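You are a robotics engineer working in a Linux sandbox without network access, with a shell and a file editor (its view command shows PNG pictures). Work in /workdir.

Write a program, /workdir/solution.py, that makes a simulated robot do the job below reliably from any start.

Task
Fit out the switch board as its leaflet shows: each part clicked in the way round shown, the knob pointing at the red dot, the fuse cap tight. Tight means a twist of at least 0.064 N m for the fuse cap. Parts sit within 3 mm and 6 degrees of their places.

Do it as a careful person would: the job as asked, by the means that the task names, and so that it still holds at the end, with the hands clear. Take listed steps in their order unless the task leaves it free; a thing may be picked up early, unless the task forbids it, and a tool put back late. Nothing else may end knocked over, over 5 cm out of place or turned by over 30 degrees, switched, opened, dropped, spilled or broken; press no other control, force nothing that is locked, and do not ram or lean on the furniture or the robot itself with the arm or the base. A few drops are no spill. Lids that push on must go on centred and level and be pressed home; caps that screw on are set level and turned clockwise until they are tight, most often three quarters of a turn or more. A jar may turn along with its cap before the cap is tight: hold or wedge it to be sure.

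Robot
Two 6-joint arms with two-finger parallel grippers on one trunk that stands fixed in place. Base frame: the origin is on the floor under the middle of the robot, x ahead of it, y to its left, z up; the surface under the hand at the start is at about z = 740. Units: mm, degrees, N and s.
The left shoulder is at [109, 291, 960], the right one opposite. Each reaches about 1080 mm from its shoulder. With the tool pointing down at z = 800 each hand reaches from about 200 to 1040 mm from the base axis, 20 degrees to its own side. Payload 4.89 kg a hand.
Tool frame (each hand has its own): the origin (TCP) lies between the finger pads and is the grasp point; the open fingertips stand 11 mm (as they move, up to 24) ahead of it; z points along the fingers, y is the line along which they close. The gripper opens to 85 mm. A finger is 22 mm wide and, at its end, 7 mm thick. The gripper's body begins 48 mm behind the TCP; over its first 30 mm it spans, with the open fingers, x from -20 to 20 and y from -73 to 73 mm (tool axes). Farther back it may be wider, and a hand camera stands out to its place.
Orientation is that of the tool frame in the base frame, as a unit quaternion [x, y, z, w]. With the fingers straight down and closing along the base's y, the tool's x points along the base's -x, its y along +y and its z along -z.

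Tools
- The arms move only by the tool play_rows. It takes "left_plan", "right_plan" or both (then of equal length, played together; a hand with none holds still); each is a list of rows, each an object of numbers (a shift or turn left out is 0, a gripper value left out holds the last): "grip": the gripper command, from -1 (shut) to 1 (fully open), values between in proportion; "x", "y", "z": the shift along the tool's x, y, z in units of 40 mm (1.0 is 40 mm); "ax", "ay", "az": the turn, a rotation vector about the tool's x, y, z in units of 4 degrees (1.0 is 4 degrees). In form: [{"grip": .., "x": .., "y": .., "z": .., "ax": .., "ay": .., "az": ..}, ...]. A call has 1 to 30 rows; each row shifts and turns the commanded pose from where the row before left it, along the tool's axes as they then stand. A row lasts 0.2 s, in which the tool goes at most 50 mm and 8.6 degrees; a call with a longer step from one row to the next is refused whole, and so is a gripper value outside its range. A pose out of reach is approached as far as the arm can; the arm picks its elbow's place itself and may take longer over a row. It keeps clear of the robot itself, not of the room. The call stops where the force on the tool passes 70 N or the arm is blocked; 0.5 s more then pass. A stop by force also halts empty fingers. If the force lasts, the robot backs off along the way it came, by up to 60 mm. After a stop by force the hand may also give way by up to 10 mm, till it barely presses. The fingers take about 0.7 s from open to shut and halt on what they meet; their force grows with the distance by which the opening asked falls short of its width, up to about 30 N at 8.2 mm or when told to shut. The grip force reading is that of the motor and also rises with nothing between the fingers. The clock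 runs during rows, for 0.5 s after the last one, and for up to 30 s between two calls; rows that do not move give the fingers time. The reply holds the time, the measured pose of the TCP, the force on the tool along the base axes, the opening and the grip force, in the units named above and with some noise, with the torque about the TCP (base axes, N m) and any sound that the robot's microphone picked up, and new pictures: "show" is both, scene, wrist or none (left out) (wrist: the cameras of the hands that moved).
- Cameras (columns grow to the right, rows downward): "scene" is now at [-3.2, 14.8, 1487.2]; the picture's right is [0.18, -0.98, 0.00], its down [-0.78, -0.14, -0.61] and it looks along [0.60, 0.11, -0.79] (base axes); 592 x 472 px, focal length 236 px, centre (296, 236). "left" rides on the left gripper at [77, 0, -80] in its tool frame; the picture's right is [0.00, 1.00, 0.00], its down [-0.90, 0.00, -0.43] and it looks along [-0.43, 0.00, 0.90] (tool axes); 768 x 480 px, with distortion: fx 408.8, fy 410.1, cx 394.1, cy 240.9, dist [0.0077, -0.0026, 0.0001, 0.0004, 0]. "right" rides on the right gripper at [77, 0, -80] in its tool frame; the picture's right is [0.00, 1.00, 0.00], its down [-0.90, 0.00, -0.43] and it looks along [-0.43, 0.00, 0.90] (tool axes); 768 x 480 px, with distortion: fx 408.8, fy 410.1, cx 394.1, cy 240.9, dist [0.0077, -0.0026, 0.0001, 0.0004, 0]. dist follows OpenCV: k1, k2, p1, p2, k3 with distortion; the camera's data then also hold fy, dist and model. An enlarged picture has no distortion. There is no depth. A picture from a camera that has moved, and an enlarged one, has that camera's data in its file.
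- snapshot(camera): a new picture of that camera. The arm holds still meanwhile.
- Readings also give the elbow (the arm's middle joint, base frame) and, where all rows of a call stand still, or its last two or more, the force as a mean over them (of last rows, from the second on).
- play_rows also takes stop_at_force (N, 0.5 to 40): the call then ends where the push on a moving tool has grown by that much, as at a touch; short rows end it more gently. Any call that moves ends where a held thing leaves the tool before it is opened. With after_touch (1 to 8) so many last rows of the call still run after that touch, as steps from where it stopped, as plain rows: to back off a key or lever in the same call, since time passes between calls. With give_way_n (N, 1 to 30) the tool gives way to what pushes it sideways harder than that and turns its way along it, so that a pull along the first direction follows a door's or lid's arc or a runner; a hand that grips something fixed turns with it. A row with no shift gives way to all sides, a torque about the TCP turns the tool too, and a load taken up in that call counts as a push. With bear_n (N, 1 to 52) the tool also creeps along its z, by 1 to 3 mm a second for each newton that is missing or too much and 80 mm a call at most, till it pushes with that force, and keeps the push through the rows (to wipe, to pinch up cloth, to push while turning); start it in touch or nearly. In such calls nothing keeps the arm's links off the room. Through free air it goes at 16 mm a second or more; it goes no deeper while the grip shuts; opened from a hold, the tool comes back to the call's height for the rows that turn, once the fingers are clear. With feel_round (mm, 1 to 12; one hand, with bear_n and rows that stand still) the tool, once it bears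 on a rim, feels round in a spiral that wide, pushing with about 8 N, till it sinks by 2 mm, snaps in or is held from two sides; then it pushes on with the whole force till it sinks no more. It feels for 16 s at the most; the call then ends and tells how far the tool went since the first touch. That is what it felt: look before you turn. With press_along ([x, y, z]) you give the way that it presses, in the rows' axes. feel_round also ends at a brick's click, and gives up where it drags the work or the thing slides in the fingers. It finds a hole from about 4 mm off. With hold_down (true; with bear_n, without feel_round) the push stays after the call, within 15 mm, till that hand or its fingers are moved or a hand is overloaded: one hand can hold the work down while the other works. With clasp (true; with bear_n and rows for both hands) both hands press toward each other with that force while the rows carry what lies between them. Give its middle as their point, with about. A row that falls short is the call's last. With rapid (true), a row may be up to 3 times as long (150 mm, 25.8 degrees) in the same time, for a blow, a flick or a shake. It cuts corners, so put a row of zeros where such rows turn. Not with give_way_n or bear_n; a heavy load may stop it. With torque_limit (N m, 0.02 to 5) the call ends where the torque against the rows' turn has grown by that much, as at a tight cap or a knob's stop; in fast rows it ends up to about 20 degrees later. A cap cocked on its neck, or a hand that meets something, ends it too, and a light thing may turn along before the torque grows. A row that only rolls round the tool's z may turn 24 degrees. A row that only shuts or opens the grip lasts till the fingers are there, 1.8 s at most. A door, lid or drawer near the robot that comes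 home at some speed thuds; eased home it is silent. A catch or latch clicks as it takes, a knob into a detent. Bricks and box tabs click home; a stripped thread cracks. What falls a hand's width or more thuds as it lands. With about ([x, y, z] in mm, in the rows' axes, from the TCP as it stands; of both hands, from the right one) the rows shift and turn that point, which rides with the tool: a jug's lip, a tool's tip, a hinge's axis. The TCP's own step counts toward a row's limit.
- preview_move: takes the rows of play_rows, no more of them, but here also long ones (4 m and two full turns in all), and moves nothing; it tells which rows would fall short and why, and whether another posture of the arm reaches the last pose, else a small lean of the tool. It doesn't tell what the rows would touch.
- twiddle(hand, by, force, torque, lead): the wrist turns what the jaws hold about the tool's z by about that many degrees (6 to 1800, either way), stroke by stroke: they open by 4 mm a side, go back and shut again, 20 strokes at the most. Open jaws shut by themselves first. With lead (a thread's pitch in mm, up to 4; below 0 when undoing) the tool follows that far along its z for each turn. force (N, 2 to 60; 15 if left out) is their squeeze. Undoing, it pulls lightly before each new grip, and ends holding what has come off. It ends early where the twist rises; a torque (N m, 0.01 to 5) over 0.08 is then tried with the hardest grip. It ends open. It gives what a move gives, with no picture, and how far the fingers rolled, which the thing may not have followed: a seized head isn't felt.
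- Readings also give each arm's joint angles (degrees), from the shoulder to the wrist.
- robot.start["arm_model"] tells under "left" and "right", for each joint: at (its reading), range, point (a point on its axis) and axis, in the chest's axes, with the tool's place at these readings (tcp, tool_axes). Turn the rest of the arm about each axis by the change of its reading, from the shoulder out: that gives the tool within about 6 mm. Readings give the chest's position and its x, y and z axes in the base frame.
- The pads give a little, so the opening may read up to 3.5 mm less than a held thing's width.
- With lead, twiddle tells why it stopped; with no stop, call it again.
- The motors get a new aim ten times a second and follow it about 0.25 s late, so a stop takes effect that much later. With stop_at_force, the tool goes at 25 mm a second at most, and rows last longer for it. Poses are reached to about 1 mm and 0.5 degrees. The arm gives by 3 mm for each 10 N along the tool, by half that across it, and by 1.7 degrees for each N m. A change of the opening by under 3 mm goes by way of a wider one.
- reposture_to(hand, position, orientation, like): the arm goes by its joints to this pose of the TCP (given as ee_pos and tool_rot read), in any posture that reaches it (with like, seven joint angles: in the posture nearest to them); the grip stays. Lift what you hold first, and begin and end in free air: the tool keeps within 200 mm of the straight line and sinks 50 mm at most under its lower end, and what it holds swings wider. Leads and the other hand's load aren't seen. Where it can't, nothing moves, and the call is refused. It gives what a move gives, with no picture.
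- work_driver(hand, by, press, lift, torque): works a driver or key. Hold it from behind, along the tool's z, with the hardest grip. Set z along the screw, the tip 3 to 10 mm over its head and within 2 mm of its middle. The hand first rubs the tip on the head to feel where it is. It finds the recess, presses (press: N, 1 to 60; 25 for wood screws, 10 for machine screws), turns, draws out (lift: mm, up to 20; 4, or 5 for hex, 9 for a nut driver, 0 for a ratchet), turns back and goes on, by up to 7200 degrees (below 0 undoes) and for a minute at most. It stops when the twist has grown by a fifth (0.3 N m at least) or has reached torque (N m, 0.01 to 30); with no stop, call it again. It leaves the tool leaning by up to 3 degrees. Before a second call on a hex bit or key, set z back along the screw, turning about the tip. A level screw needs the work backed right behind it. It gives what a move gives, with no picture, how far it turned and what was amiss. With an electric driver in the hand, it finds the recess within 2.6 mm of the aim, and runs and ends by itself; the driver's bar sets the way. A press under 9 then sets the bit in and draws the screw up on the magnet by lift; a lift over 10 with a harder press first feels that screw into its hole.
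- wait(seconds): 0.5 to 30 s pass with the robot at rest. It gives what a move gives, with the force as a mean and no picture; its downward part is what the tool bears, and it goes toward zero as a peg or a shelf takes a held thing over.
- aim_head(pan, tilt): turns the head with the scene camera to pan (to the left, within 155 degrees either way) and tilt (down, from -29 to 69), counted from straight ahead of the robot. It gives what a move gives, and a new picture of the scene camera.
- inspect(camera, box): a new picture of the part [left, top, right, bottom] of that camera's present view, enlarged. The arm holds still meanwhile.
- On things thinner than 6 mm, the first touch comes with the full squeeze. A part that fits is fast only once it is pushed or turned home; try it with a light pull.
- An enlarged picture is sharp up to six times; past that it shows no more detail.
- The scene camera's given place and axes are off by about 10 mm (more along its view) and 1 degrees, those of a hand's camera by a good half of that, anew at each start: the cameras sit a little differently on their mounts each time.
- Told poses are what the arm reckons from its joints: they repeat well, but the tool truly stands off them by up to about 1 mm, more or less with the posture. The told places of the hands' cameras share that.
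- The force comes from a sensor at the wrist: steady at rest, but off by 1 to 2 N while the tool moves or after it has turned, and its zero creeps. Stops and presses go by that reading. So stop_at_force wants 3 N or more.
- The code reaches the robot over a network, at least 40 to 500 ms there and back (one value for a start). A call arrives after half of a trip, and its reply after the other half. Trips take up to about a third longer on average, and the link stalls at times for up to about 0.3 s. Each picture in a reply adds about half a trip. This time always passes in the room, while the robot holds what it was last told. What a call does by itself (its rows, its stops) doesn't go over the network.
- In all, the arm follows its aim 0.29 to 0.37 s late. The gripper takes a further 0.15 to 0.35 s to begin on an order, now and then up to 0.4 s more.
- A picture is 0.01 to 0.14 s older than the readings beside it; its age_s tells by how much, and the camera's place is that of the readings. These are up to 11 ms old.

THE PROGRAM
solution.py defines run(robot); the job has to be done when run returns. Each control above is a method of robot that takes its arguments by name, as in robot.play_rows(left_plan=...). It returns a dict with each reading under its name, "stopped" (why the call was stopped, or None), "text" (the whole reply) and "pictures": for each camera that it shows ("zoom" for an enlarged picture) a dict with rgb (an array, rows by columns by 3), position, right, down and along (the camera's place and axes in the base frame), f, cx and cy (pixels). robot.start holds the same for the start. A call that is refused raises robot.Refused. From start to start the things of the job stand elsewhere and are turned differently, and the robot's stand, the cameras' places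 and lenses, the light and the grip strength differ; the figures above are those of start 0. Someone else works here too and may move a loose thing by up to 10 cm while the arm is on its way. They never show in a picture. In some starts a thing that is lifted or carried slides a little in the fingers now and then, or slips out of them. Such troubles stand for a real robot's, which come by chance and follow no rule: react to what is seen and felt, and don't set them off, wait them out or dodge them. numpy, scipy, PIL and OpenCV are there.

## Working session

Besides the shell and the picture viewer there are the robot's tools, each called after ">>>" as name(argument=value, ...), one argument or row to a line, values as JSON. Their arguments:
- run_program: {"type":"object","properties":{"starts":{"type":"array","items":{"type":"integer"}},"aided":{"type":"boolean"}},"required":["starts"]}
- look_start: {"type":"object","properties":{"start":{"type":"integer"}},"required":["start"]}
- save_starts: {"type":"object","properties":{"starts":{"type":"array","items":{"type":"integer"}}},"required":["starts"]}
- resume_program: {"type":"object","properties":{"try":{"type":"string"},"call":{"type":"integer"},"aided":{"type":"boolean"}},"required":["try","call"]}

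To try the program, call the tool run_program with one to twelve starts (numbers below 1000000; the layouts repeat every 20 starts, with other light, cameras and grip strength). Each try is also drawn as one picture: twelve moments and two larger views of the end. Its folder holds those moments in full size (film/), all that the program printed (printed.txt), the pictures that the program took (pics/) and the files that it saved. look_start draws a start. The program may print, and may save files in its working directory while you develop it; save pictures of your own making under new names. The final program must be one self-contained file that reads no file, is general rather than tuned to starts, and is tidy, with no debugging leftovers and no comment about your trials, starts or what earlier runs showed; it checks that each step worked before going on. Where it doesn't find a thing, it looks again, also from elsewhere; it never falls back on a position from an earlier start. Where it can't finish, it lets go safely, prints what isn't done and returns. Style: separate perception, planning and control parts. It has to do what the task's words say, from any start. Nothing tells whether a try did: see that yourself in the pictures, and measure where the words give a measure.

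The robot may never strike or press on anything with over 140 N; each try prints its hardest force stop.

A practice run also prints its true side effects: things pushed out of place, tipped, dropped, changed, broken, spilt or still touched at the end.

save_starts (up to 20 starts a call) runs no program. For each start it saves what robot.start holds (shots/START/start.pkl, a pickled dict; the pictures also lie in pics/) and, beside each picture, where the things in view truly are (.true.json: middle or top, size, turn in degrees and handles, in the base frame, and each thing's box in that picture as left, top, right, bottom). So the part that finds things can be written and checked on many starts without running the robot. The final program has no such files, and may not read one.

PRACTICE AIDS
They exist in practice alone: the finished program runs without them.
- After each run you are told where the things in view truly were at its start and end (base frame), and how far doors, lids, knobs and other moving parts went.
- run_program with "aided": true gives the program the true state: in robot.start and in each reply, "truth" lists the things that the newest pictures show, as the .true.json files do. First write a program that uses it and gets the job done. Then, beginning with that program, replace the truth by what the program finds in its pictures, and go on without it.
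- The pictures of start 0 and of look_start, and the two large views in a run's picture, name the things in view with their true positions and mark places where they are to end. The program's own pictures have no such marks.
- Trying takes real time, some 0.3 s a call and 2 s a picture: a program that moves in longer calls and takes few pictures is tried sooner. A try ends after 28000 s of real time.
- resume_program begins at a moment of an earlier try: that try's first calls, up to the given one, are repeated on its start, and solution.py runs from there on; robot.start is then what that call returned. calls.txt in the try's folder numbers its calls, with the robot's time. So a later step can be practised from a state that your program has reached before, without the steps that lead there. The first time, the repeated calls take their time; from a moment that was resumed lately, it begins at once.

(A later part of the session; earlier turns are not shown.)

View /workdir/dev/o.png

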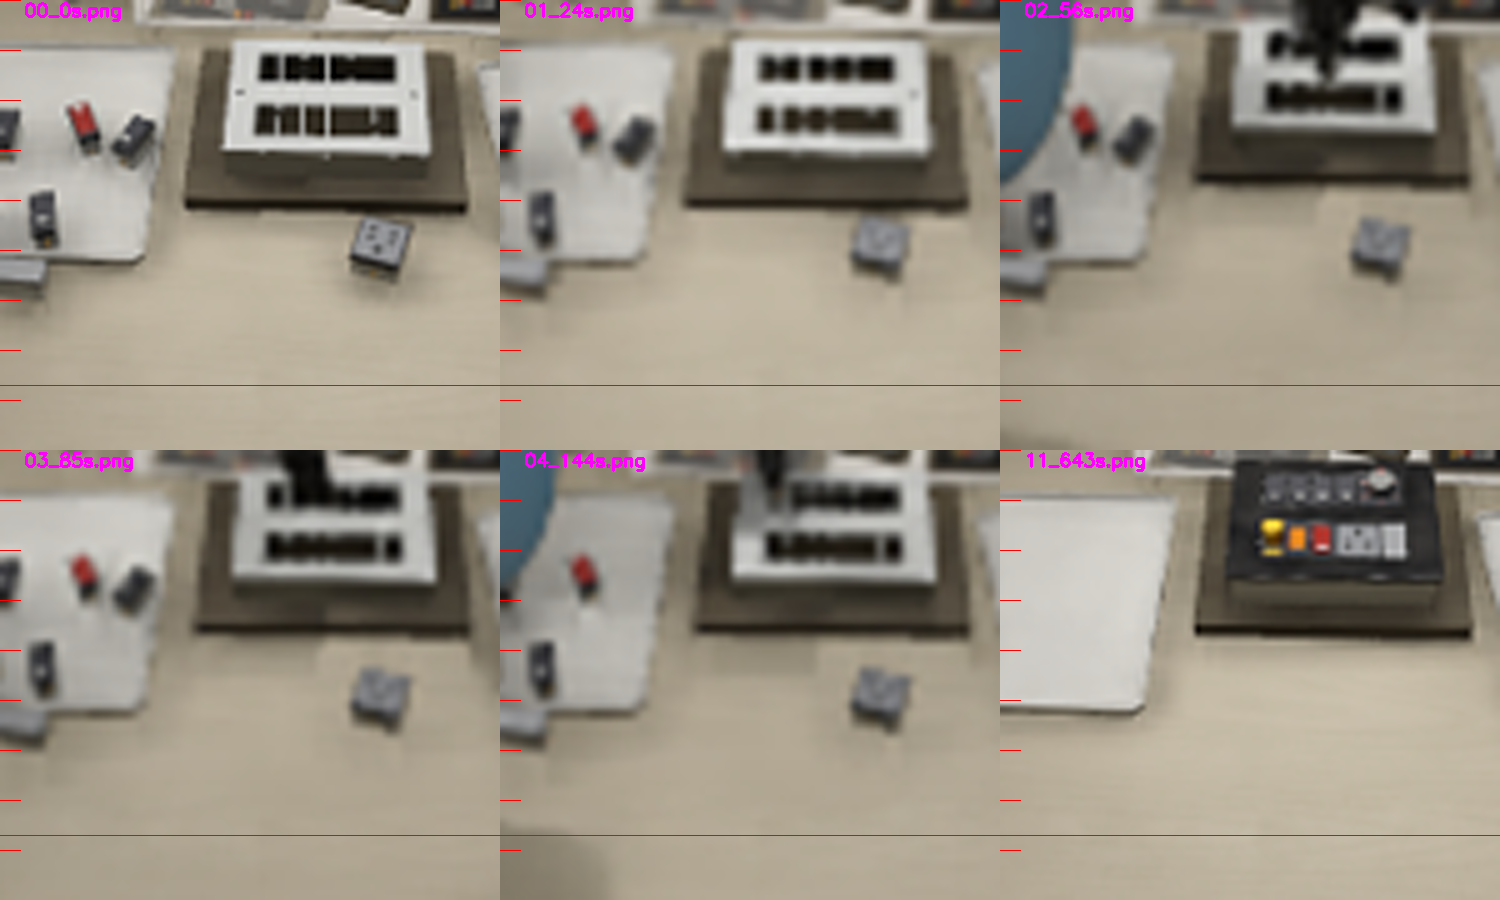

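```bash
cd /workdir && time python3 dev/t51.py 2>&1 | cut -c1-260; cat dev/src/20_catalogue.py
```

```text
['<mounting panel [629.  22. 784.] t0 s1.00>', '<leaflet [896.  72. 873.] t0 s1.00>', '<module tray [627. 341. 747.] t0 s1.00>', '<plate tray [ 615. -232.  748.] t0 s1.00>']
(0, 0, 0) 18 [(1, np.float64(0.23), [566.0, -335.0, 750.0]), (5, np.float64(0.16), [558.0, -339.0, 750.0])] [np.float64(0.38), np.float64(0.23), np.float64(0.23), np.float64(0.22), np.float64(0.16), np.float64(0.16), np.float64(0.15), np.float64(0.15)]
    0 True [ 566. -335.  752.] <regulator knob [ 567. -334.  752.] t0 s-0.15> [np.float64(0.5), np.float64(0.34), np.float64(0.07), np.float64(0.17)]
    1 False [ 579. -497.  748.] <regulator knob [ 578. -497.  748.] t0 s-0.50> [np.float64(0.43), np.float64(0.78), np.float64(0.16), np.float64(0.14)]
    2 False [ 477. -516.  748.] None None
    3 False [ 581. -567.  748.] <regulator knob [ 573. -572.  747.] t0 s-0.41> [np.float64(0.36), np.float64(0.73), np.float64(0.24), np.float64(0.05)]
    4 True [ 558. -339.  752.] <regulator knob [ 561. -341.  751.] t0 s-0.14> [np.float64(0.5), np.float64(0.39), np.float64(0.19), np.float64(0.2)]
    5 False [ 479. -522.  748.] <regulator knob [ 478. -525.  747.] t0 s-0.48> [np.float64(0.39), np.float64(0.76), np.float64(0.14), np.float64(0.07)]
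(180, 0, 0) 8 [(2, np.float64(0.18), [560.0, -339.0, 750.0]), (3, np.float64(0.18), [567.0, -335.0, 750.0])] [np.float64(0.26), np.float64(0.2), np.float64(0.18), np.float64(0.18), np.float64(0.16), np.float64(0.14), np.float64(0.14), np.float64(0.13)]
    0 False [ 579. -498.  748.] <regulator knob [ 583. -506.  747.] t180 s-0.30> [np.float64(0.45), np.float64(0.78), 0.5, np.float64(0.18)]
    1 True [ 560. -339.  752.] <regulator knob [ 566. -334.  752.] t180 s0.15> [np.float64(0.49), np.float64(0.27), 0.5, np.float64(0.18)]
    2 True [ 567. -335.  752.] <regulator knob [ 567. -334.  752.] t180 s0.15> [np.float64(0.48), np.float64(0.24), 0.5, np.float64(0.2)]
    3 False [ 479. -516.  748.] None None
    4 False [ 548. -503.  748.] <regulator knob [ 548. -504.  747.] t180 s-0.25> [np.float64(0.36), np.float64(0.77), 0.5, np.float64(0.0)]
    5 False [ 633. -548.  748.] <regulator knob [ 633. -548.  747.] t180 s-0.36> [np.float64(0.39), np.float64(0.76), 0.5, np.float64(0.2)]
(90, 0, 360) 4 [] [np.float64(0.16), np.float64(0.16), np.float64(0.15), np.float64(0.14)]
    0 False [ 605. -575.  754.] <regulator knob [ 605. -577.  754.] t90 s0.09> [np.float64(0.7), np.float64(0.77), 0.5, np.float64(0.0)]
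    1 False [ 557. -519.  754.] <regulator knob [ 564. -526.  754.] t90 s-0.40> [np.float64(0.43), np.float64(0.78), np.float64(0.21), np.float64(0.04)]
    2 False [ 581. -542.  754.] <regulator knob [ 582. -550.  754.] t90 s-0.15> [np.float64(0.46), np.float64(0.76), 0.5, np.float64(0.0)]
['<regulator knob [813. -27. 778.] t90 s0.59>', '<regulator knob [814. -87. 777.] t90 s0.31>'] 23.022295970000002
(0, 0, 0) 14 [(1, np.float64(0.26), [566.0, -333.0, 750.0]), (5, np.float64(0.16), [557.0, -341.0, 750.0])] [np.float64(0.29), np.float64(0.26), np.float64(0.19), np.float64(0.18), np.float64(0.16), np.float64(0.16), np.float64(0.15), np.float64(0.15)]
    0 True [ 566. -333.  752.] <regulator knob [ 564. -333.  752.] t0 s-0.24> [np.float64(0.49), np.float64(0.41), np.float64(0.1), np.float64(0.24)]
    1 False [ 645. -509.  748.] <regulator knob [ 647. -507.  747.] t0 s-0.38> [np.float64(0.46), np.float64(0.79), np.float64(0.17), np.float64(0.01)]
    2 False [500. 574. 748.] <regulator knob [503. 575. 747.] t0 s-0.23> [np.float64(0.46), np.float64(0.79), np.float64(0.42), np.float64(0.02)]
    3 False [525. 567. 748.] <regulator knob [526. 569. 748.] t0 s-0.41> [np.float64(0.39), np.float64(0.86), np.float64(0.31), np.float64(0.0)]
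    4 True [ 557. -341.  752.] <regulator knob [ 562. -340.  751.] t0 s-0.16> [np.float64(0.49), np.float64(0.41), np.float64(0.21), np.float64(0.21)]
    5 False [ 653. -498.  748.] <regulator knob [ 647. -507.  747.] t0 s-0.38> [np.float64(0.46), np.float64(0.79), np.float64(0.17), np.float64(0.01)]
(180, 0, 0) 7 [(0, np.float64(0.23), [566.0, -333.0, 750.0]), (6, np.float64(0.12), [557.0, -339.0, 750.0])] [np.float64(0.23), np.float64(0.21), np.float64(0.2), np.float64(0.14), np.float64(0.14), np.float64(0.12), np.float64(0.12)]
    0 True [ 566. -333.  752.] <regulator knob [ 565. -333.  752.] t180 s0.04> [np.float64(0.49), np.float64(0.34), 0.5, np.float64(0.24)]
    1 False [498. 568. 748.] <regulator knob [502. 575. 747.] t180 s-0.20> [np.float64(0.46), np.float64(0.76), 0.5, np.float64(0.07)]
    2 False [501. 574. 748.] <regulator knob [504. 583. 747.] t180 s-0.31> [np.float64(0.49), np.float64(0.83), 0.5, np.float64(0.18)]
    3 False [ 648. -503.  748.] <regulator knob [ 647. -507.  747.] t180 s-0.20> [np.float64(0.47), np.float64(0.78), 0.5, np.float64(0.07)]
    4 True [ 557. -339.  752.] <regulator knob [ 562. -340.  751.] t180 s0.13> [np.float64(0.51), np.float64(0.23), 0.5, np.float64(0.29)]
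(90, 0, 360) 2 [] [np.float64(0.13), np.float64(0.13)]
['<regulator knob [839. 196. 823.] t90 s0.30>'] 44.187444993999996
(0, 0, 0) 13 [(0, np.float64(0.32), [566.0, -333.0, 750.0])] [np.float64(0.32), np.float64(0.31), np.float64(0.26), np.float64(0.19), np.float64(0.17), np.float64(0.17), np.float64(0.15), np.float64(0.15)]
    0 True [ 566. -333.  752.] <regulator knob [ 566. -332.  751.] t0 s-0.22> [np.float64(0.48), np.float64(0.39), np.float64(0.12), np.float64(0.23)]
    1 False [ 477. -518.  748.] <regulator knob [ 479. -521.  747.] t0 s-0.47> [np.float64(0.36), np.float64(0.78), np.float64(0.16), np.float64(0.01)]
    2 False [972. 304. 748.] <regulator knob [975. 299. 747.] t0 s-0.28> [np.float64(0.34), np.float64(0.52), np.float64(0.16), np.float64(0.0)]
    3 False [ 647. -507.  748.] <regulator knob [ 647. -508.  748.] t0 s-0.30> [np.float64(0.51), np.float64(0.79), np.float64(0.21), np.float64(0.01)]
    4 False [ 548. -501.  748.] <regulator knob [ 549. -500.  748.] t0 s-0.52> [np.float64(0.37), np.float64(0.8), np.float64(0.08), np.float64(0.0)]
    5 False [ 584. -501.  748.] <regulator knob [ 583. -497.  747.] t0 s-0.54> [np.float64(0.42), np.float64(0.78), np.float64(0.1), np.float64(0.14)]
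(180, 0, 0) 7 [(0, np.float64(0.24), [566.0, -333.0, 750.0])] [np.float64(0.24), np.float64(0.23), np.float64(0.17), np.float64(0.16), np.float64(0.16), np.float64(0.15), np.float64(0.14)]
    0 True [ 566. -333.  752.] <regulator knob [ 565. -331.  751.] t180 s0.04> [np.float64(0.45), np.float64(0.3), 0.5, np.float64(0.25)]
    1 False [ 479. -518.  748.] None None
    2 False [600. 561. 748.] <regulator knob [600. 568. 748.] t180 s-0.26> [np.float64(0.44), np.float64(0.77), 0.5, np.float64(0.11)]
    3 False [ 648. -503.  748.] <regulator knob [ 647. -507.  747.] t180 s-0.14> [np.float64(0.52), np.float64(0.77), 0.5, np.float64(0.06)]
    4 False [972. 304. 748.] None None
    5 False [ 548. -501.  748.] None None
(90, 0, 360) 2 [] [np.float64(0.12), np.float64(0.12)]
['<regulator knob [840. 172. 797.] t76 s0.60>', '<regulator knob [832. 209. 826.] t90 s0.40>', '<regulator knob [620. -22. 823.] t90 s0.38>'] 44.14909876
# =============================================================================
# Catalogue: what the things look like, and where the leaflet puts them
# =============================================================================

BLACK, DARK, SLATE, GREY = (35, 35, 35), (75, 75, 77), (128, 128, 130), (168, 169, 172)
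PALE, WHITE, METAL, BROWN = (205, 205, 200), (235, 235, 232), (150, 150, 148), (85, 72, 55)
RED, ORANGE, YELLOW = (175, 62, 56), (235, 135, 38), (225, 185, 45)
OCHRE, BRASS, BRONZE = (190, 152, 36), (190, 145, 40), (125, 95, 35)

TABLE = 740.0
MODULE_HEIGHT, MODULE_SUNK = 32.0, 22.0     # a module sinks into its slot up to its head
BASE_HEIGHT, PANEL_HEIGHT, SLOT_PITCH, ROW = 20.0, 57.0, 22.5, 35.0
PLATE_HEIGHT, PLATE_BAR = 9.0, 23.6
TRAY_FLOOR, TRAY_RIM = 4.0, 14.0
PICTURE_PITCH = 101.3                       # across the leaflet
FUSE_STAND = shift(0, -95, TRAY_FLOOR)      # in the frame of its tray
ROUND = tuple(range(0, 360, 15))


@dataclass
class Grip:
    """A way to hold a thing."""
    point: tuple            # what lies between the pads
    yaws: tuple             # 0 closes along the thing's y
    width: float            # the most that the pads may meet
    depths: tuple           # how far the fingertips may pass the point, best first
    cost: float = 0.0


@dataclass(eq=False)
class Kind:
    """A sort of thing.  Its frame has the origin under its middle and z up."""
    name: str
    shape: Shape
    grips: tuple = ()
    turns: tuple = (0,)     # the turns about z that leave it the same


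@dataclass(eq=False)
class Thing:
    kind: Kind
    pose: np.ndarray
    score: float = 1.0
    checked: bool = False   # seen from close by

    @property
    def middle(self):
        return carry(self.pose, self.kind.shape.middle)

    @property
    def tilt(self):
        return angle_between(self.pose[:3, 2], UP)

    def moved(self, pose):
        return Thing(self.kind, pose @ self.pose)

    def distance(self, points):
        return self.kind.shape.distance(carry(inverse(self.pose), points))

    def hides(self, points, eye):
        back = inverse(self.pose)
        return self.kind.shape.hides(carry(back, points), carry(back, eye))


def bevelled(colour, width, length, low, high, bevel, tilt=np.eye(4)):
    """A block with a bevel round its top, which may slope."""
    brim = carry(shift(z=high) @ tilt, rectangle(width, length, -bevel))
    top = carry(shift(z=high) @ tilt, rectangle(width - 2 * bevel, length - 2 * bevel, 0))
    return Solid(colour, brim * [1, 1, 0] + [0, 0, low], brim, top)


def drum(colour, diameter, low, high, bevel=0.0):
    rings = [circle(diameter, low), circle(diameter, high - bevel)]
    return Solid(colour, *rings, *([circle(diameter - 2 * bevel, high)] if bevel else []))


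def module(name, units, solids=(), marks=(), turns=(0,), colour=DARK, bevel=1.0):
    width = units * SLOT_PITCH - 0.5
    body = Solid(PALE, rectangle(width - 6.5, 36, 0), rectangle(width - 2.5, 40, 2),
                 rectangle(width - 2.5, 40, MODULE_SUNK))
    head = bevelled(colour, width, 45, MODULE_SUNK, MODULE_HEIGHT, bevel)
    screws = [(BRASS, carry(frame((0, side * 20.1, 11), roll=-side * 90), circle(6, 0)))
              for side in (1, -1)]
    depths = (11, 7, 4, 1)
    grips = (Grip((0, 0, 27), (0, 180), 45, depths), Grip((0, 0, 11), (0, 180), 45, depths[1:], cost=5),
             *(Grip((0, y, 27), (90, 270), width, depths, cost=3 + abs(y) / 6) for y in (-12, 0, 12)))
    return Kind(name, Shape([body, head, *solids], [*screws, *marks]), grips, turns)


def rocker_module(name, colour):
    tilt = frame(roll=-4.5)
    bar = carry(shift(z=34.75) @ tilt, rectangle(8, 3, 0, y=-11.75))
    return module(name, 1, [bevelled(colour, 17, 36, 31.9, 34.65, 0.8, tilt)], [(WHITE, bar)])


def regulator_module():
    dots = [(RED, 90, 5.6), (WHITE, 30, 1.6), (WHITE, -30, 2.0), (WHITE, -90, 2.5),
            (WHITE, -150, 3.0), (WHITE, 150, 3.4)]
    return module("fan regulator", 2, [drum(METAL, 6.2, 32, 41, 1)],
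                  [(colour, carry(frame(yaw=angle), circle(size, 32.1, x=18)))
                   for colour, angle, size in dots])


def socket_module():
    holes = [(7.8, 0, 11), (4.6, 9.4, -1), (4.6, -9.4, -1), (5.6, 9.4, -10), (5.6, -9.4, -10)]
    return module("socket module", 2, marks=[(SLATE, rectangle(38.7, 39, 32.1))]
                  + [(BLACK, circle(size, 32.15, x, y)) for size, x, y in holes])


def plate_shape():
    rim = 80 - 2 * ROW + PLATE_BAR / 2
    bars = [(200, PLATE_BAR, 0, 0), (200, rim, 0, 80 - rim / 2), (200, rim, 0, rim / 2 - 80),
            (32, 160, 84, 0), (32, 160, -84, 0)]
    return Shape([bevelled(BLACK, width, length, 0, PLATE_HEIGHT, 1.2).moved(shift(x, y))
                  for width, length, x, y in bars], spacing=4)


def tray_shape(width, fittings=()):
    walls = [block(WHITE, width, 4, 0, TRAY_RIM, y=s * 138) for s in (1, -1)]
    walls += [block(WHITE, 4, 280, 0, TRAY_RIM, x=s * (width / 2 - 2)) for s in (1, -1)]
    return Shape([block(WHITE, width, 280, 0, TRAY_FLOOR), *walls, *fittings], spacing=6)


def leaflet_shape():
    """A sheet of four by three pictures that leans back on a stand."""
    sheet = frame((0, -96.5, 1), roll=62)
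    board = Solid(WHITE, *(carry(sheet, rectangle(420, 300, z, y=150)) for z in (-2, 0)))
    stand = Solid(GREY, rectangle(400, 180, 0, y=6), rectangle(400, 2, 200, y=16))
    cells = [(WHITE, carry(sheet, rectangle(100.5, 85, 0.1, column * PICTURE_PITCH, y)))
             for column in (-1.5, -0.5, 0.5, 1.5) for y in (50, 136, 222)]
    return Shape([board, stand], cells, spacing=20)


SWITCH = rocker_module("light switch", DARK)
POWER = rocker_module("power switch", RED)
HOLDER = module("fuse holder", 1, [drum(BRASS, 12.1, 32, 38)], bevel=0.4, marks=[
    (YELLOW, rectangle(15.8, 4.2, 32.1, y=-16.5)), (BLACK, circle(8, 38.05))])
LAMP = module("indicator lamp", 1, [bevelled(ORANGE, 14, 26, 31.9, 34, 1)], turns=(0, 180))
BLANK = module("blank module", 1, turns=(0, 180), colour=GREY)
REGULATOR, SOCKET = regulator_module(), socket_module()
NARROW, WIDE = (SWITCH, POWER, HOLDER, LAMP, BLANK), (REGULATOR, SOCKET)

PLATE = Kind("face plate", plate_shape(), tuple(
    Grip((x, 0, 7), (0, 180), PLATE_BAR, (9.5, 6, 4, 2), abs(x) / 9) for x in (0, 36, -36)), (0, 180))
FUSE = Kind("fuse", Shape([drum(METAL, 6.3, 0, 6), drum(PALE, 6.1, 6, 26), drum(METAL, 6.3, 26, 32, 0.5)],
                          [(METAL, circle(5.3, 32.05))], spacing=1),
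            (Grip((0, 0, 24), ROUND, 6.2, (8, 5, 2.2)),), ROUND)
CAP = Kind("fuse cap", Shape([drum(OCHRE, 19.15, 0, 18, 1)], [
    (OCHRE, circle(17.15, 18.05)), (BRONZE, circle(12.6, -0.05)[::-1])]),
    (Grip((0, 0, 10), ROUND, 18.6, (7.5, 5, 2, -1.5)),), ROUND)
KNOB = Kind("regulator knob", Shape([drum(METAL, 27.1, 0, 15, 1)], [
    (PALE, circle(25.1, 15.05)), (RED, rectangle(2.2, 10.2, 15.2, y=7)),
    (SLATE, circle(8.8, -0.05)[::-1])]), (Grip((0, 0, 9), ROUND, 26.9, (7, 4.5, 1.5, -2)),))

MODULE_TRAY = Kind("module tray", tray_shape(240), turns=(0, 180))
PLATE_TRAY = Kind("plate tray", tray_shape(250, [
    block(WHITE, 8, 138, 0, 16, -78, 40), block(WHITE, 8, 138, 0, 16, 78, 40),
    block(WHITE, 22, 22, 0, 17, 0, -95)]))
LEAFLET = Kind("leaflet", leaflet_shape())
TABLE_TOP = Kind("table", Shape([block(PALE, 2400, 2400, -40, 0)], spacing=400))
WALL = Kind("wall", Shape([block(PALE, 400, 2400, 0, 1000, x=300)], spacing=400))  # from the leaflet

# The leaflet's steps 2 to 6 as (kind, column, row), with the panel's arrow along +y.
SLOTS = [(SWITCH, -2.5, 1), (SWITCH, -1.5, 1), (SWITCH, -0.5, 1), (SWITCH, 0.5, 1),
         (REGULATOR, 2, 1), (LAMP, -1.5, -1), (HOLDER, -2.5, -1), (POWER, -0.5, -1),
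         (BLANK, 2.5, -1), (SOCKET, 1, -1)]


@dataclass(eq=False)
class Step:
    """The fitting of one part."""
    kind: Kind
    seat: np.ndarray        # its pose in the frame of the panel
    mouth: float            # how far above its seat it begins to enter
    caught: float           # how far above its seat it may be let go
    force: float            # with which it is pressed home
    clicks: bool = True


def leaflet_steps():
    steps = [Step(kind, shift(column * SLOT_PITCH, row * ROW, PANEL_HEIGHT - MODULE_SUNK),
                  mouth=MODULE_SUNK, caught=17.5, force=22) for kind, column, row in SLOTS]
    seats = {step.kind: step.seat for step in steps}
    return steps + [
        Step(PLATE, shift(z=PANEL_HEIGHT), mouth=18, caught=19, force=15),
        Step(FUSE, seats[HOLDER] @ shift(z=14), mouth=24, caught=19, force=5, clicks=False),
        Step(CAP, seats[HOLDER] @ shift(z=35.2), mouth=3, caught=4, force=5, clicks=False),
        Step(KNOB, seats[REGULATOR] @ shift(z=32.3), mouth=9, caught=5.5, force=12)]


STEPS = leaflet_steps()


@functools.lru_cache(maxsize=None)
def board_after(count):
    """The panel with the parts of the first steps on it."""
    solids = [bevelled(BROWN, 260, 200, 0, BASE_HEIGHT, 1), block(PALE, 186, 146, BASE_HEIGHT, PANEL_HEIGHT)]
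    marks = [(YELLOW, np.array([[-9, 82, 0], [9, 82, 0], [0, 96, 0]]) + (BASE_HEIGHT + 0.1) * UP)]
    marks += [(BLACK, rectangle(SLOT_PITCH * (1 + (kind in WIDE)) - 2.3, 40.7, PANEL_HEIGHT + 0.05,
                                column * SLOT_PITCH, row * ROW)) for kind, column, row in SLOTS[count:]]
    for step in STEPS[:count]:
        solids += [solid.moved(step.seat) for solid in step.kind.shape.solids]
        marks += [(colour, carry(step.seat, polygon)) for colour, polygon in step.kind.shape.marks]
    return Kind("mounting panel", Shape(solids, marks, spacing=4))


def fingertip_reach(opening):
    """How far the fingertips stand ahead of the TCP."""
    return np.interp(opening, [0, 6, 20, 30, 45, 60, 70, 85],
                     [23.8, 24.1, 24.1, 23.6, 21.9, 18.9, 16.3, 11.0])


def finger_solids(opening):
    """Pads, fingers and links in the tool frame."""
    tip, solids = fingertip_reach(opening), []
    for side in (1, -1):
        for width, inner, outer, front, back in ((22.4, -0.2, 7.4, 0, 38), (16, 0, 14.5, 5, 40),
                                                 (28, 0, 24, 38, 50), (36, 0, 36, 44, 75)):
            solids.append(block(BLACK, width, outer - inner, tip - back, tip - front,
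                                y=side * (opening + inner + outer) / 2))
    return solids
real	2m28.826s
user	2m28.464s
sys	0m0.223s
```

```bash
cd /workdir && cat dev/src/10_geometry.py | sed -n 1,230p
```

```text
"""Fits out the switch board in the order of its leaflet.

The file has five parts: geometry and the catalogue of shapes, perception,
planning, control, and the job that ties them together.  Lengths are in mm,
angles in degrees, and poses are 4 x 4 matrices in the base frame.
"""
import contextlib
import functools
import itertools
import re
from dataclasses import dataclass

import cv2
import numpy as np
from scipy import ndimage
from scipy.optimize import least_squares
from scipy.spatial import cKDTree
from scipy.spatial.transform import Rotation

# =============================================================================
# Geometry
# =============================================================================

UP = np.array([0.0, 0.0, 1.0])


def frame(position=(0, 0, 0), yaw=0.0, pitch=0.0, roll=0.0):
    """The pose turned by roll about x, then pitch about y, then yaw about z."""
    pose = np.eye(4)
    pose[:3, :3] = Rotation.from_euler("xyz", [roll, pitch, yaw], degrees=True).as_matrix()
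    pose[:3, 3] = position
    return pose


def shift(x=0.0, y=0.0, z=0.0):
    pose = np.eye(4)
    pose[:3, 3] = x, y, z
    return pose


def motion(step, pivot=(0, 0, 0)):
    """A shift (step[:3]) and a turn (rotation vector step[3:]) about a pivot."""
    pose = np.eye(4)
    pose[:3, :3] = cv2.Rodrigues(np.radians(np.asarray(step[3:], float)))[0]
    pose[:3, 3] = np.add(step[:3], pivot) - pose[:3, :3] @ pivot
    return pose


def inverse(pose):
    return np.linalg.inv(pose)


def carry(pose, points):
    return np.asarray(points, float) @ pose[:3, :3].T + pose[:3, 3]


def unit(vectors):
    return vectors / np.maximum(np.linalg.norm(vectors, axis=-1, keepdims=True), 1e-9)


def wrap(angle):
    return (angle + 180.0) % 360.0 - 180.0


def bearing(vector):
    return np.degrees(np.arctan2(vector[1], vector[0]))


def angle_between(a, b):
    return np.degrees(np.arccos(np.clip(unit(a) @ unit(b), -1, 1)))


def turn_of(pose):
    return Rotation.from_matrix(pose[:3, :3]).as_rotvec(degrees=True)


def apart(a, b):
    """The distance and the angle between two poses."""
    return np.linalg.norm(a[:3, 3] - b[:3, 3]), np.linalg.norm(turn_of(inverse(a) @ b))


def rectangle(width, length, z, x=0.0, y=0.0):
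    corners = np.array([[1, -1, 0], [1, 1, 0], [-1, 1, 0], [-1, -1, 0]])
    return corners * [width / 2, length / 2, 0] + [x, y, z]


def circle(diameter, z, x=0.0, y=0.0):
    angles = np.linspace(0, 2 * np.pi, 32 if diameter > 10 else 16, endpoint=False)
    return np.c_[np.cos(angles), np.sin(angles), 0 * angles] * diameter / 2 + [x, y, z]


def normal_of(polygon):
    return unit(np.cross(polygon, np.roll(polygon, -1, 0)).sum(0))


def along_edge(a, b, spacing):
    count = max(1, int(round(np.linalg.norm(b - a) / spacing)))
    return a + ((np.arange(count) + 0.5) / count)[:, None] * (b - a)


class Solid:
    """A convex body of one colour, lofted through rings from bottom to top."""

    def __init__(self, colour, *rings):
        self.colour, self.rings = colour, rings
        self.corners = np.vstack(rings)
        n = len(rings[0])
        self.faces = [list(range(n))[::-1], list(range(len(self.corners) - n, len(self.corners)))]
        for low in range(0, len(self.corners) - n, n):
            self.faces += [[low + i, low + (i + 1) % n, low + n + (i + 1) % n, low + n + i]
                           for i in range(n)]
        self.normals = np.array([normal_of(self.corners[face]) for face in self.faces])
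        self.offsets = (self.corners @ self.normals.T).max(0)

    def moved(self, pose):
        return Solid(self.colour, *(carry(pose, ring) for ring in self.rings))

    def distance(self, points):
        """How far points are outside, at the least; negative inside."""
        return (points @ self.normals.T - self.offsets).max(-1)

    def joins(self, other):
        """Whether two solids of one colour come so near that they may merge."""
        return (self.colour == other.colour and (self.corners.min(0) <= other.corners.max(0)).all()
                and (other.corners.min(0) <= self.corners.max(0)).all())

    def hides(self, points, eye):
        """Which points the solid hides from an eye."""
        outside = points @ self.normals.T - self.offsets + 0.03
        rate = (eye - points) @ self.normals.T
        crossing = -outside / np.where(np.abs(rate) < 1e-9, 1e-9, rate)
        enters = np.where(rate < 0, crossing, 0).max(1)
        leaves = np.where(rate >= 0, crossing, 1).min(1)
        return enters < leaves

    def edges(self):
        """Each edge's ends and the normals of the two faces that meet there."""
        owner = {(a, b): normal for face, normal in zip(self.faces, self.normals)
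                 for a, b in zip(face, face[1:] + face[:1])}
        return [(self.corners[a], self.corners[b], normal, owner[b, a])
                for (a, b), normal in owner.items() if a < b]


def block(colour, width, length, low, high, x=0.0, y=0.0):
    return Solid(colour, rectangle(width, length, low, x, y), rectangle(width, length, high, x, y))


class Shape:
    """Solids with flat marks (colour, polygon), sampled along edges and over faces."""

    def __init__(self, solids, marks=(), spacing=2.0):
        self.solids, self.marks = solids, marks
        self.corners = np.vstack([solid.corners for solid in solids])
        self.middle = (self.corners.min(0) + self.corners.max(0)) / 2
        self.height = self.corners[:, 2].max()
        self.radius = np.linalg.norm(self.corners - self.middle, axis=1).max()
        self._sample_edges(spacing)
        self._sample_faces(1.5 * spacing)

    def _sample_edges(self, spacing):
        rows = []

        def add(a, b, left, right, twins=()):
            points = along_edge(a, b, spacing)
            length = np.linalg.norm(b - a) / len(points)
            for twin, side in itertools.product(twins, (0.3, -0.3)):
                points = points[twin.distance(points + side * (left - right)) > 0]
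            rows.extend(np.r_[point, unit(b - a), left, right, length] for point in points)

        for solid in self.solids:
            twins = [other for other in self.solids if other is not solid and other.joins(solid)]
            for edge in solid.edges():
                add(*edge, twins)
        for _, polygon in self.marks:
            normal = normal_of(polygon)
            for a, b in zip(polygon, np.roll(polygon, -1, 0)):
                add(a, b, normal, -normal)
        rows = np.array(rows)
        self.points, self.tangents, self.left, self.right = np.split(rows[:, :12], 4, axis=1)
        self.lengths = rows[:, 12]

    def _sample_faces(self, spacing):
        def depth(points, polygon):
            inward = unit(np.cross(normal_of(polygon), np.roll(polygon, -1, 0) - polygon))
            return (points @ inward.T - (polygon * inward).sum(1)).min(1)

        def spots(polygon, step, margin):
            centre, across = polygon.mean(0), unit(polygon[1] - polygon[0])
            reach = np.linalg.norm(polygon - centre, axis=1).max() // step
            u, v = np.mgrid[-reach:reach + 1, -reach:reach + 1].reshape(2, -1, 1) * step
            points = centre + u * across + v * np.cross(normal_of(polygon), across)
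            return points[depth(points, polygon) > margin]

        rows = []
        for solid in self.solids:
            for face, normal in zip(solid.faces, solid.normals):
                points = spots(solid.corners[face], spacing, 0.55)
                for _, polygon in self.marks:
                    if normal_of(polygon) @ normal > 0.99:
                        points = points[depth(points, polygon) < -0.8]
                rows.extend(np.r_[point, normal, solid.colour] for point in points)
        for index, (colour, polygon) in enumerate(self.marks):
            small = np.ptp(polygon, axis=0).max() < 18
            points = spots(polygon, 0.9 if small else spacing, 0.55)
            for _, later in self.marks[index + 1:]:
                if normal_of(later) @ normal_of(polygon) > 0.99:
                    points = points[depth(points, later) < -0.8]
            rows.extend(np.r_[point, normal_of(polygon), colour] for point in points)
        self.spots, self.spot_normals, self.spot_colours = np.split(np.array(rows), 3, axis=1)

    def distance(self, points):
        return np.min([solid.distance(points) for solid in self.solids], axis=0)

    def hides(self, points, eye):
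        return np.any([solid.hides(points, eye) for solid in self.solids], axis=0)

    def outline(self, eye):
        """Indices of the edge samples on silhouettes and marks that an eye sees."""
        sight = eye - self.points
        index = np.flatnonzero(((sight * self.left).sum(1) > 0) != ((sight * self.right).sum(1) > 0))
        return index[~self.hides(self.points[index], eye)]

    def surface(self, eye):
        """Indices of the face samples that an eye sees well."""
        index = np.flatnonzero((unit(eye - self.spots) * self.spot_normals).sum(1) > 0.25)
        return index[~self.hides(self.spots[index], eye)]
```

```bash
cd /workdir && cat dev/debug.py dev/build.sh dev/sl.py dev/dl.sh dev/lg.sh; df -h . | tail -1; du -sh runs
```

```text
# ---- development logging
import pickle as _pk, time as _time, io as _io, traceback as _tb
np.set_printoptions(precision=1,suppress=True,linewidth=250)
_G={'t':0,'n':0,'truth':[],'views':0,'depth':0,'rec':0}
_LOG=open('log.txt','w')
def _log(*a): print(f"{_G['n']:4d} {_G['t']:6.1f}",*a,file=_LOG,flush=True)
def _d(x):
    if isinstance(x,Thing): return f'<{x.kind.name} {x.pose[:3,3].round(1)} y{bearing(x.pose[:3,1])-90:.1f} t{x.tilt:.1f} s{x.score:.2f}>'
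    if isinstance(x,np.ndarray) and x.shape==(4,4): return f'[{x[:3,3].round(1)} y{wrap(bearing(x[:3,1])-90):.1f} t{angle_between(x[:3,2],-UP):.1f}]'
    if isinstance(x,Transfer): return f'T({x.thing.kind.name} s{x.side} w{x.width} o{x.opening} {_d(x.pick)} {_d(x.place)})'
    if isinstance(x,(list,tuple)): return '('+' '.join(map(_d,x))+')'
    if isinstance(x,View): return f'v{getattr(x,"idx","?")}'
    if isinstance(x,Arm): return x.name[0].upper()
    if isinstance(x,Step): return x.kind.name
    if isinstance(x,Kind): return x.name
    if isinstance(x,float): return f'{x:.2f}'
    if isinstance(x,(int,str,bool,type(None),np.ndarray)): return str(x)
    return ''
class _P(_pk.Pickler):
    def persistent_id(s,o):
        if isinstance(o,Kind):
            if o.name=='mounting panel': return 'board_after(%d)'%[n for n in range(_G['job'].done,-1,-1) if board_after(n) is o][0]
            return [k for k,v in globals().items() if v is o][0]
        if isinstance(o,Family): return 'FAMILIES[%d]'%FAMILIES.index(o)
        if isinstance(o,Step): return 'STEPS[%d]'%STEPS.index(o)
        if isinstance(o,Thing): return ('thing',o.kind,o.pose,o.score,o.checked)
        if isinstance(o,Camera): return ('camera',dict(o.__dict__))
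        if isinstance(o,Scene): return ('scene',dict(o.__dict__))
        if isinstance(o,View): return ('view',o.idx,dict(o.camera.__dict__),list(o.covers))
def _rec(name,args):
    _G['rec']+=1
    with open(f'rec_{_G["rec"]:03d}_{name}.pkl','wb') as f: _P(f).dump(args)
    return f'#{_G["rec"]}'
def _truth(t,tool=None):
    if not isinstance(t,Thing): return ''
    m=t.middle if tool is None else t.moved(tool).middle
    T=[g for g in _G['truth'] if 'size' in g and (max(g['size'])>100)==(t.kind.shape.radius>60)]
    if not T: return ''
    g=min(T,key=lambda g:np.linalg.norm(m-g['centre'])+50*(t.kind.name not in g['name']))
    return f"TRUE {g['name']} d{(m-g['centre']).round(1)} y{g['yaw']} t{g['tilt']}"
def _wrap(owner,name,rec=False,post=None,top=False,pre=False):
    f=owner[name] if isinstance(owner,dict) else getattr(owner,name)
    def g(*a,**k):
        if top and _G['depth']: return f(*a,**k)
        tag=_rec(name,(a,k)) if rec else ''
        if pre: _log('>>',name,_d(a))
        t0=_time.process_time(); _G['depth']+=rec
        try: r=f(*a,**k)
        finally: _G['depth']-=rec
        dt=_time.process_time()-t0
        if not pre: _log(name,tag,_d(a) if name not in ('find_parts','plan_transfer') else '','->',_d(r),post(a,r) if post else '',f'cpu{dt:.1f}' if dt>1 else '')
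        return r
    if isinstance(owner,dict): owner[name]=g
    else: setattr(owner,name,g)
class _R:
    def __init__(s,r): s.r=r; s.start=r.start; s.Refused=r.Refused
    def __getattr__(s,n):
        def f(**k):
            r=getattr(s.r,n)(**k); _G['n']+=1; _G['t']=r.get('time_s',_G['t'])
            if n=='inspect': _G['truth']=r.get('truth') or []; _G['pic']=r['pictures']['zoom']
            ex=[l[:150] for l in r['text'].split('\n') if not l.startswith(('time_s','left_','right_','chest','head pan','left joints','right joints','truth')) and 'as much as was asked' not in l]
            if ex and n!='inspect': _log('   !',n,ex)
            return r
        return f
_look=Arm.look
def _look2(s,*a,**k):
    v=_look(s,*a,**k); _G['views']+=1; v.idx=_G['views']; v.truth=_G['truth']; p=dict(_G['pic']); p['rgb']=cv2.imencode('.jpg',np.asarray(p['rgb'],np.uint8),[1,98,cv2.IMWRITE_JPEG_SAMPLING_FACTOR,cv2.IMWRITE_JPEG_SAMPLING_FACTOR_444])[1]
    _pk.dump((p,s.told,s.opening,_G['truth']),open(f'view_{v.idx:03d}.pkl','wb')); return v
Arm.look=_look2
_si=Setback.__init__
def _si2(s,*a,**k): _si(s,*a,**k); _log('SETBACK',*a)
Setback.__init__=_si2
_g=globals()
def _have(o,n): return n in o if isinstance(o,dict) else hasattr(o,n)
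for _o,_n,_k in [(_g,'identify',dict(rec=True,top=True,post=lambda a,r:_truth(r))),(_g,'recognise',dict(rec=True,top=True,post=lambda a,r:_truth(r)+f' chk{r and r.checked}')),(_g,'track',dict(rec=True,top=True,post=lambda a,r:_truth(r))),
    (_g,'find_panel',{}),(_g,'find_in_seat',dict(rec=True,top=True,post=lambda a,r:_truth(r))),
    (_g,'find_in_hand',dict(rec=True,post=lambda a,r:f'slid {r.middle-a[0].middle} {turn_of(r.pose@inverse(a[0].pose))} '+_truth(r,a[1].tool))),
    (_g,'calibrate',dict(rec=True,post=lambda a,r:f'{a[0].mount[:3,3]} {turn_of(a[0].mount)} lev {a[0].level[2,3]:.1f}')),
    (Scene,'find_trays',dict(rec=True,post=lambda a,r:_d(a[0].fixtures))),(Scene,'find_parts',dict(rec=True,post=lambda a,r:'TRUE '+str({(g['name'],tuple(g['centre']),g['yaw'],g['tilt']) for v in a[1] for g in v.truth if a[2][0].name in g['name']}))),
    (Job,'plan',{}),(Job,'press',{}),(Job,'check_pointer',{}),(Job,'inspect',dict(pre=True)),(Scene,'find_plate',dict(rec=True,post=lambda a,r:_d([p for p in a[0].parts if p.kind is PLATE]))),(Scene,'find_board',dict(rec=True,post=lambda a,r:_d(a[0].board))),(Job,'aim',{}),(Job,'fit_part',dict(pre=True)),(Job,'recover',dict(pre=True)),(Job,'put_down',dict(pre=True)),
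    (Arm,'screw',{}),(Arm,'holds_twist',{}),(Arm,'rub',{}),(Arm,'wiggle',{}),(Job,'lower',dict(post=lambda a,r:round(a[1].pose[2,3]-a[3][2,3],1))),(_g,'confirm_board',{}),(Arm,'grasp',dict(post=lambda a,r:a[0].opening)),
    (Arm,'feel',dict(post=lambda a,r:f'at {(a[0].pose[:3,3]-a[1][:3,3]).round(1)} {turn_of(a[0].pose@inverse(a[1]))} F{a[0].reply[a[0].name+"_contact_force"]}'))]:
    if _have(_o,_n): _wrap(_o,_n,**_k)
_ji=Job.__init__
def _ji2(s,r): _G['job']=s; _ji(s,r)
Job.__init__=_ji2
_run=run
def run(robot):
    try: _run(_R(robot))
    except Exception: _log(_tb.format_exc()); print('CRASH',_tb.format_exc()[-300:])
    _log('END',_G['job'].done,_G['job'].sounds.count('snap'),_G['job'].sounds.count('pop'),f'cpu {_time.process_time():.0f}')
#!/bin/bash
# build.sh [extra files...]  : joins dev/src into solution.py
cd /workdir
python3 - "$@" <<'P'
import glob,sys
s='\n\n'.join(open(f).read() for f in sorted(glob.glob('dev/src/*.py')))
for f in sys.argv[1:]: s+=open(f).read()
compile(s,'solution.py','exec'); open('solution.py','w').write(s); print(len(s.splitlines()),'lines')
P
import os,sys,glob,re
for d in sorted(glob.glob('/workdir/runs/%s*'%sys.argv[1])):
    L=open(d+'/log.txt').read().splitlines(); step=''; k=0
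    print('==',d.split('/')[-1],L[-1][:100])
    for l in L:
        if '>> fit_part' in l: step=l.split('(')[1][:-1].strip()
        m=re.search(r'slid \[(.*?)\] \[(.*?)\]',l)
        if m:
            a=[float(x) for x in (m[1]+' '+m[2]).split()]
            if max(map(abs,a))>2.5 and len(sys.argv)>2: print('  ',l[:11],step,'slid',a,l[l.find('TRUE'):].split(' d')[-1])
        if 'SETBACK' in l or 'Error' in l or ('   !' in l and "['heard: snap']" not in l and 'twiddle' not in l) or 'put_down' in l or 'DROP' in l:
            k+=1
            if k<=int(os.environ.get('N',14)) and 'torque grew' not in l: print('  ',re.sub(r'; the commanded pose is now the measured one|   ! play_rows| hand| in row \d+','',l)[:130],'|',step)
for d in /workdir/runs/$1_start*; do echo == $(basename $d) drops $(grep -c DROP $d/log.txt) $(grep END $d/log.txt); grep -E "SETBACK|Traceback|Error|passed its limit" $d/log.txt | grep -v "slipped from\|still lost" | awk '{$2="";$3="";print}' | cut -c1-110; done
#!/bin/bash
# lg.sh run from to [width]
awk -v a=$2 -v b=$3 '$1>=a && $1<=b' /workdir/runs/$1/log.txt | sed -E 's/ +/ /g; s/((track|find_in_hand|recognise) #[0-9]+) \(<[^>]*>/\1/; s/(identify #[0-9]+) \( \[\[[^]]*\][^]]*\]/\1/; s/plan \( <[^>]*>[^)]*\)/plan/; s/mounting panel/P/g; s/; the commanded pose is now the measured one//; s/^ ([0-9]+) [0-9.]+/\1/' | cut -c1-${4:-190}
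/dev/vda        252G  8.6G   73G  11% /
7.1G	runs
```

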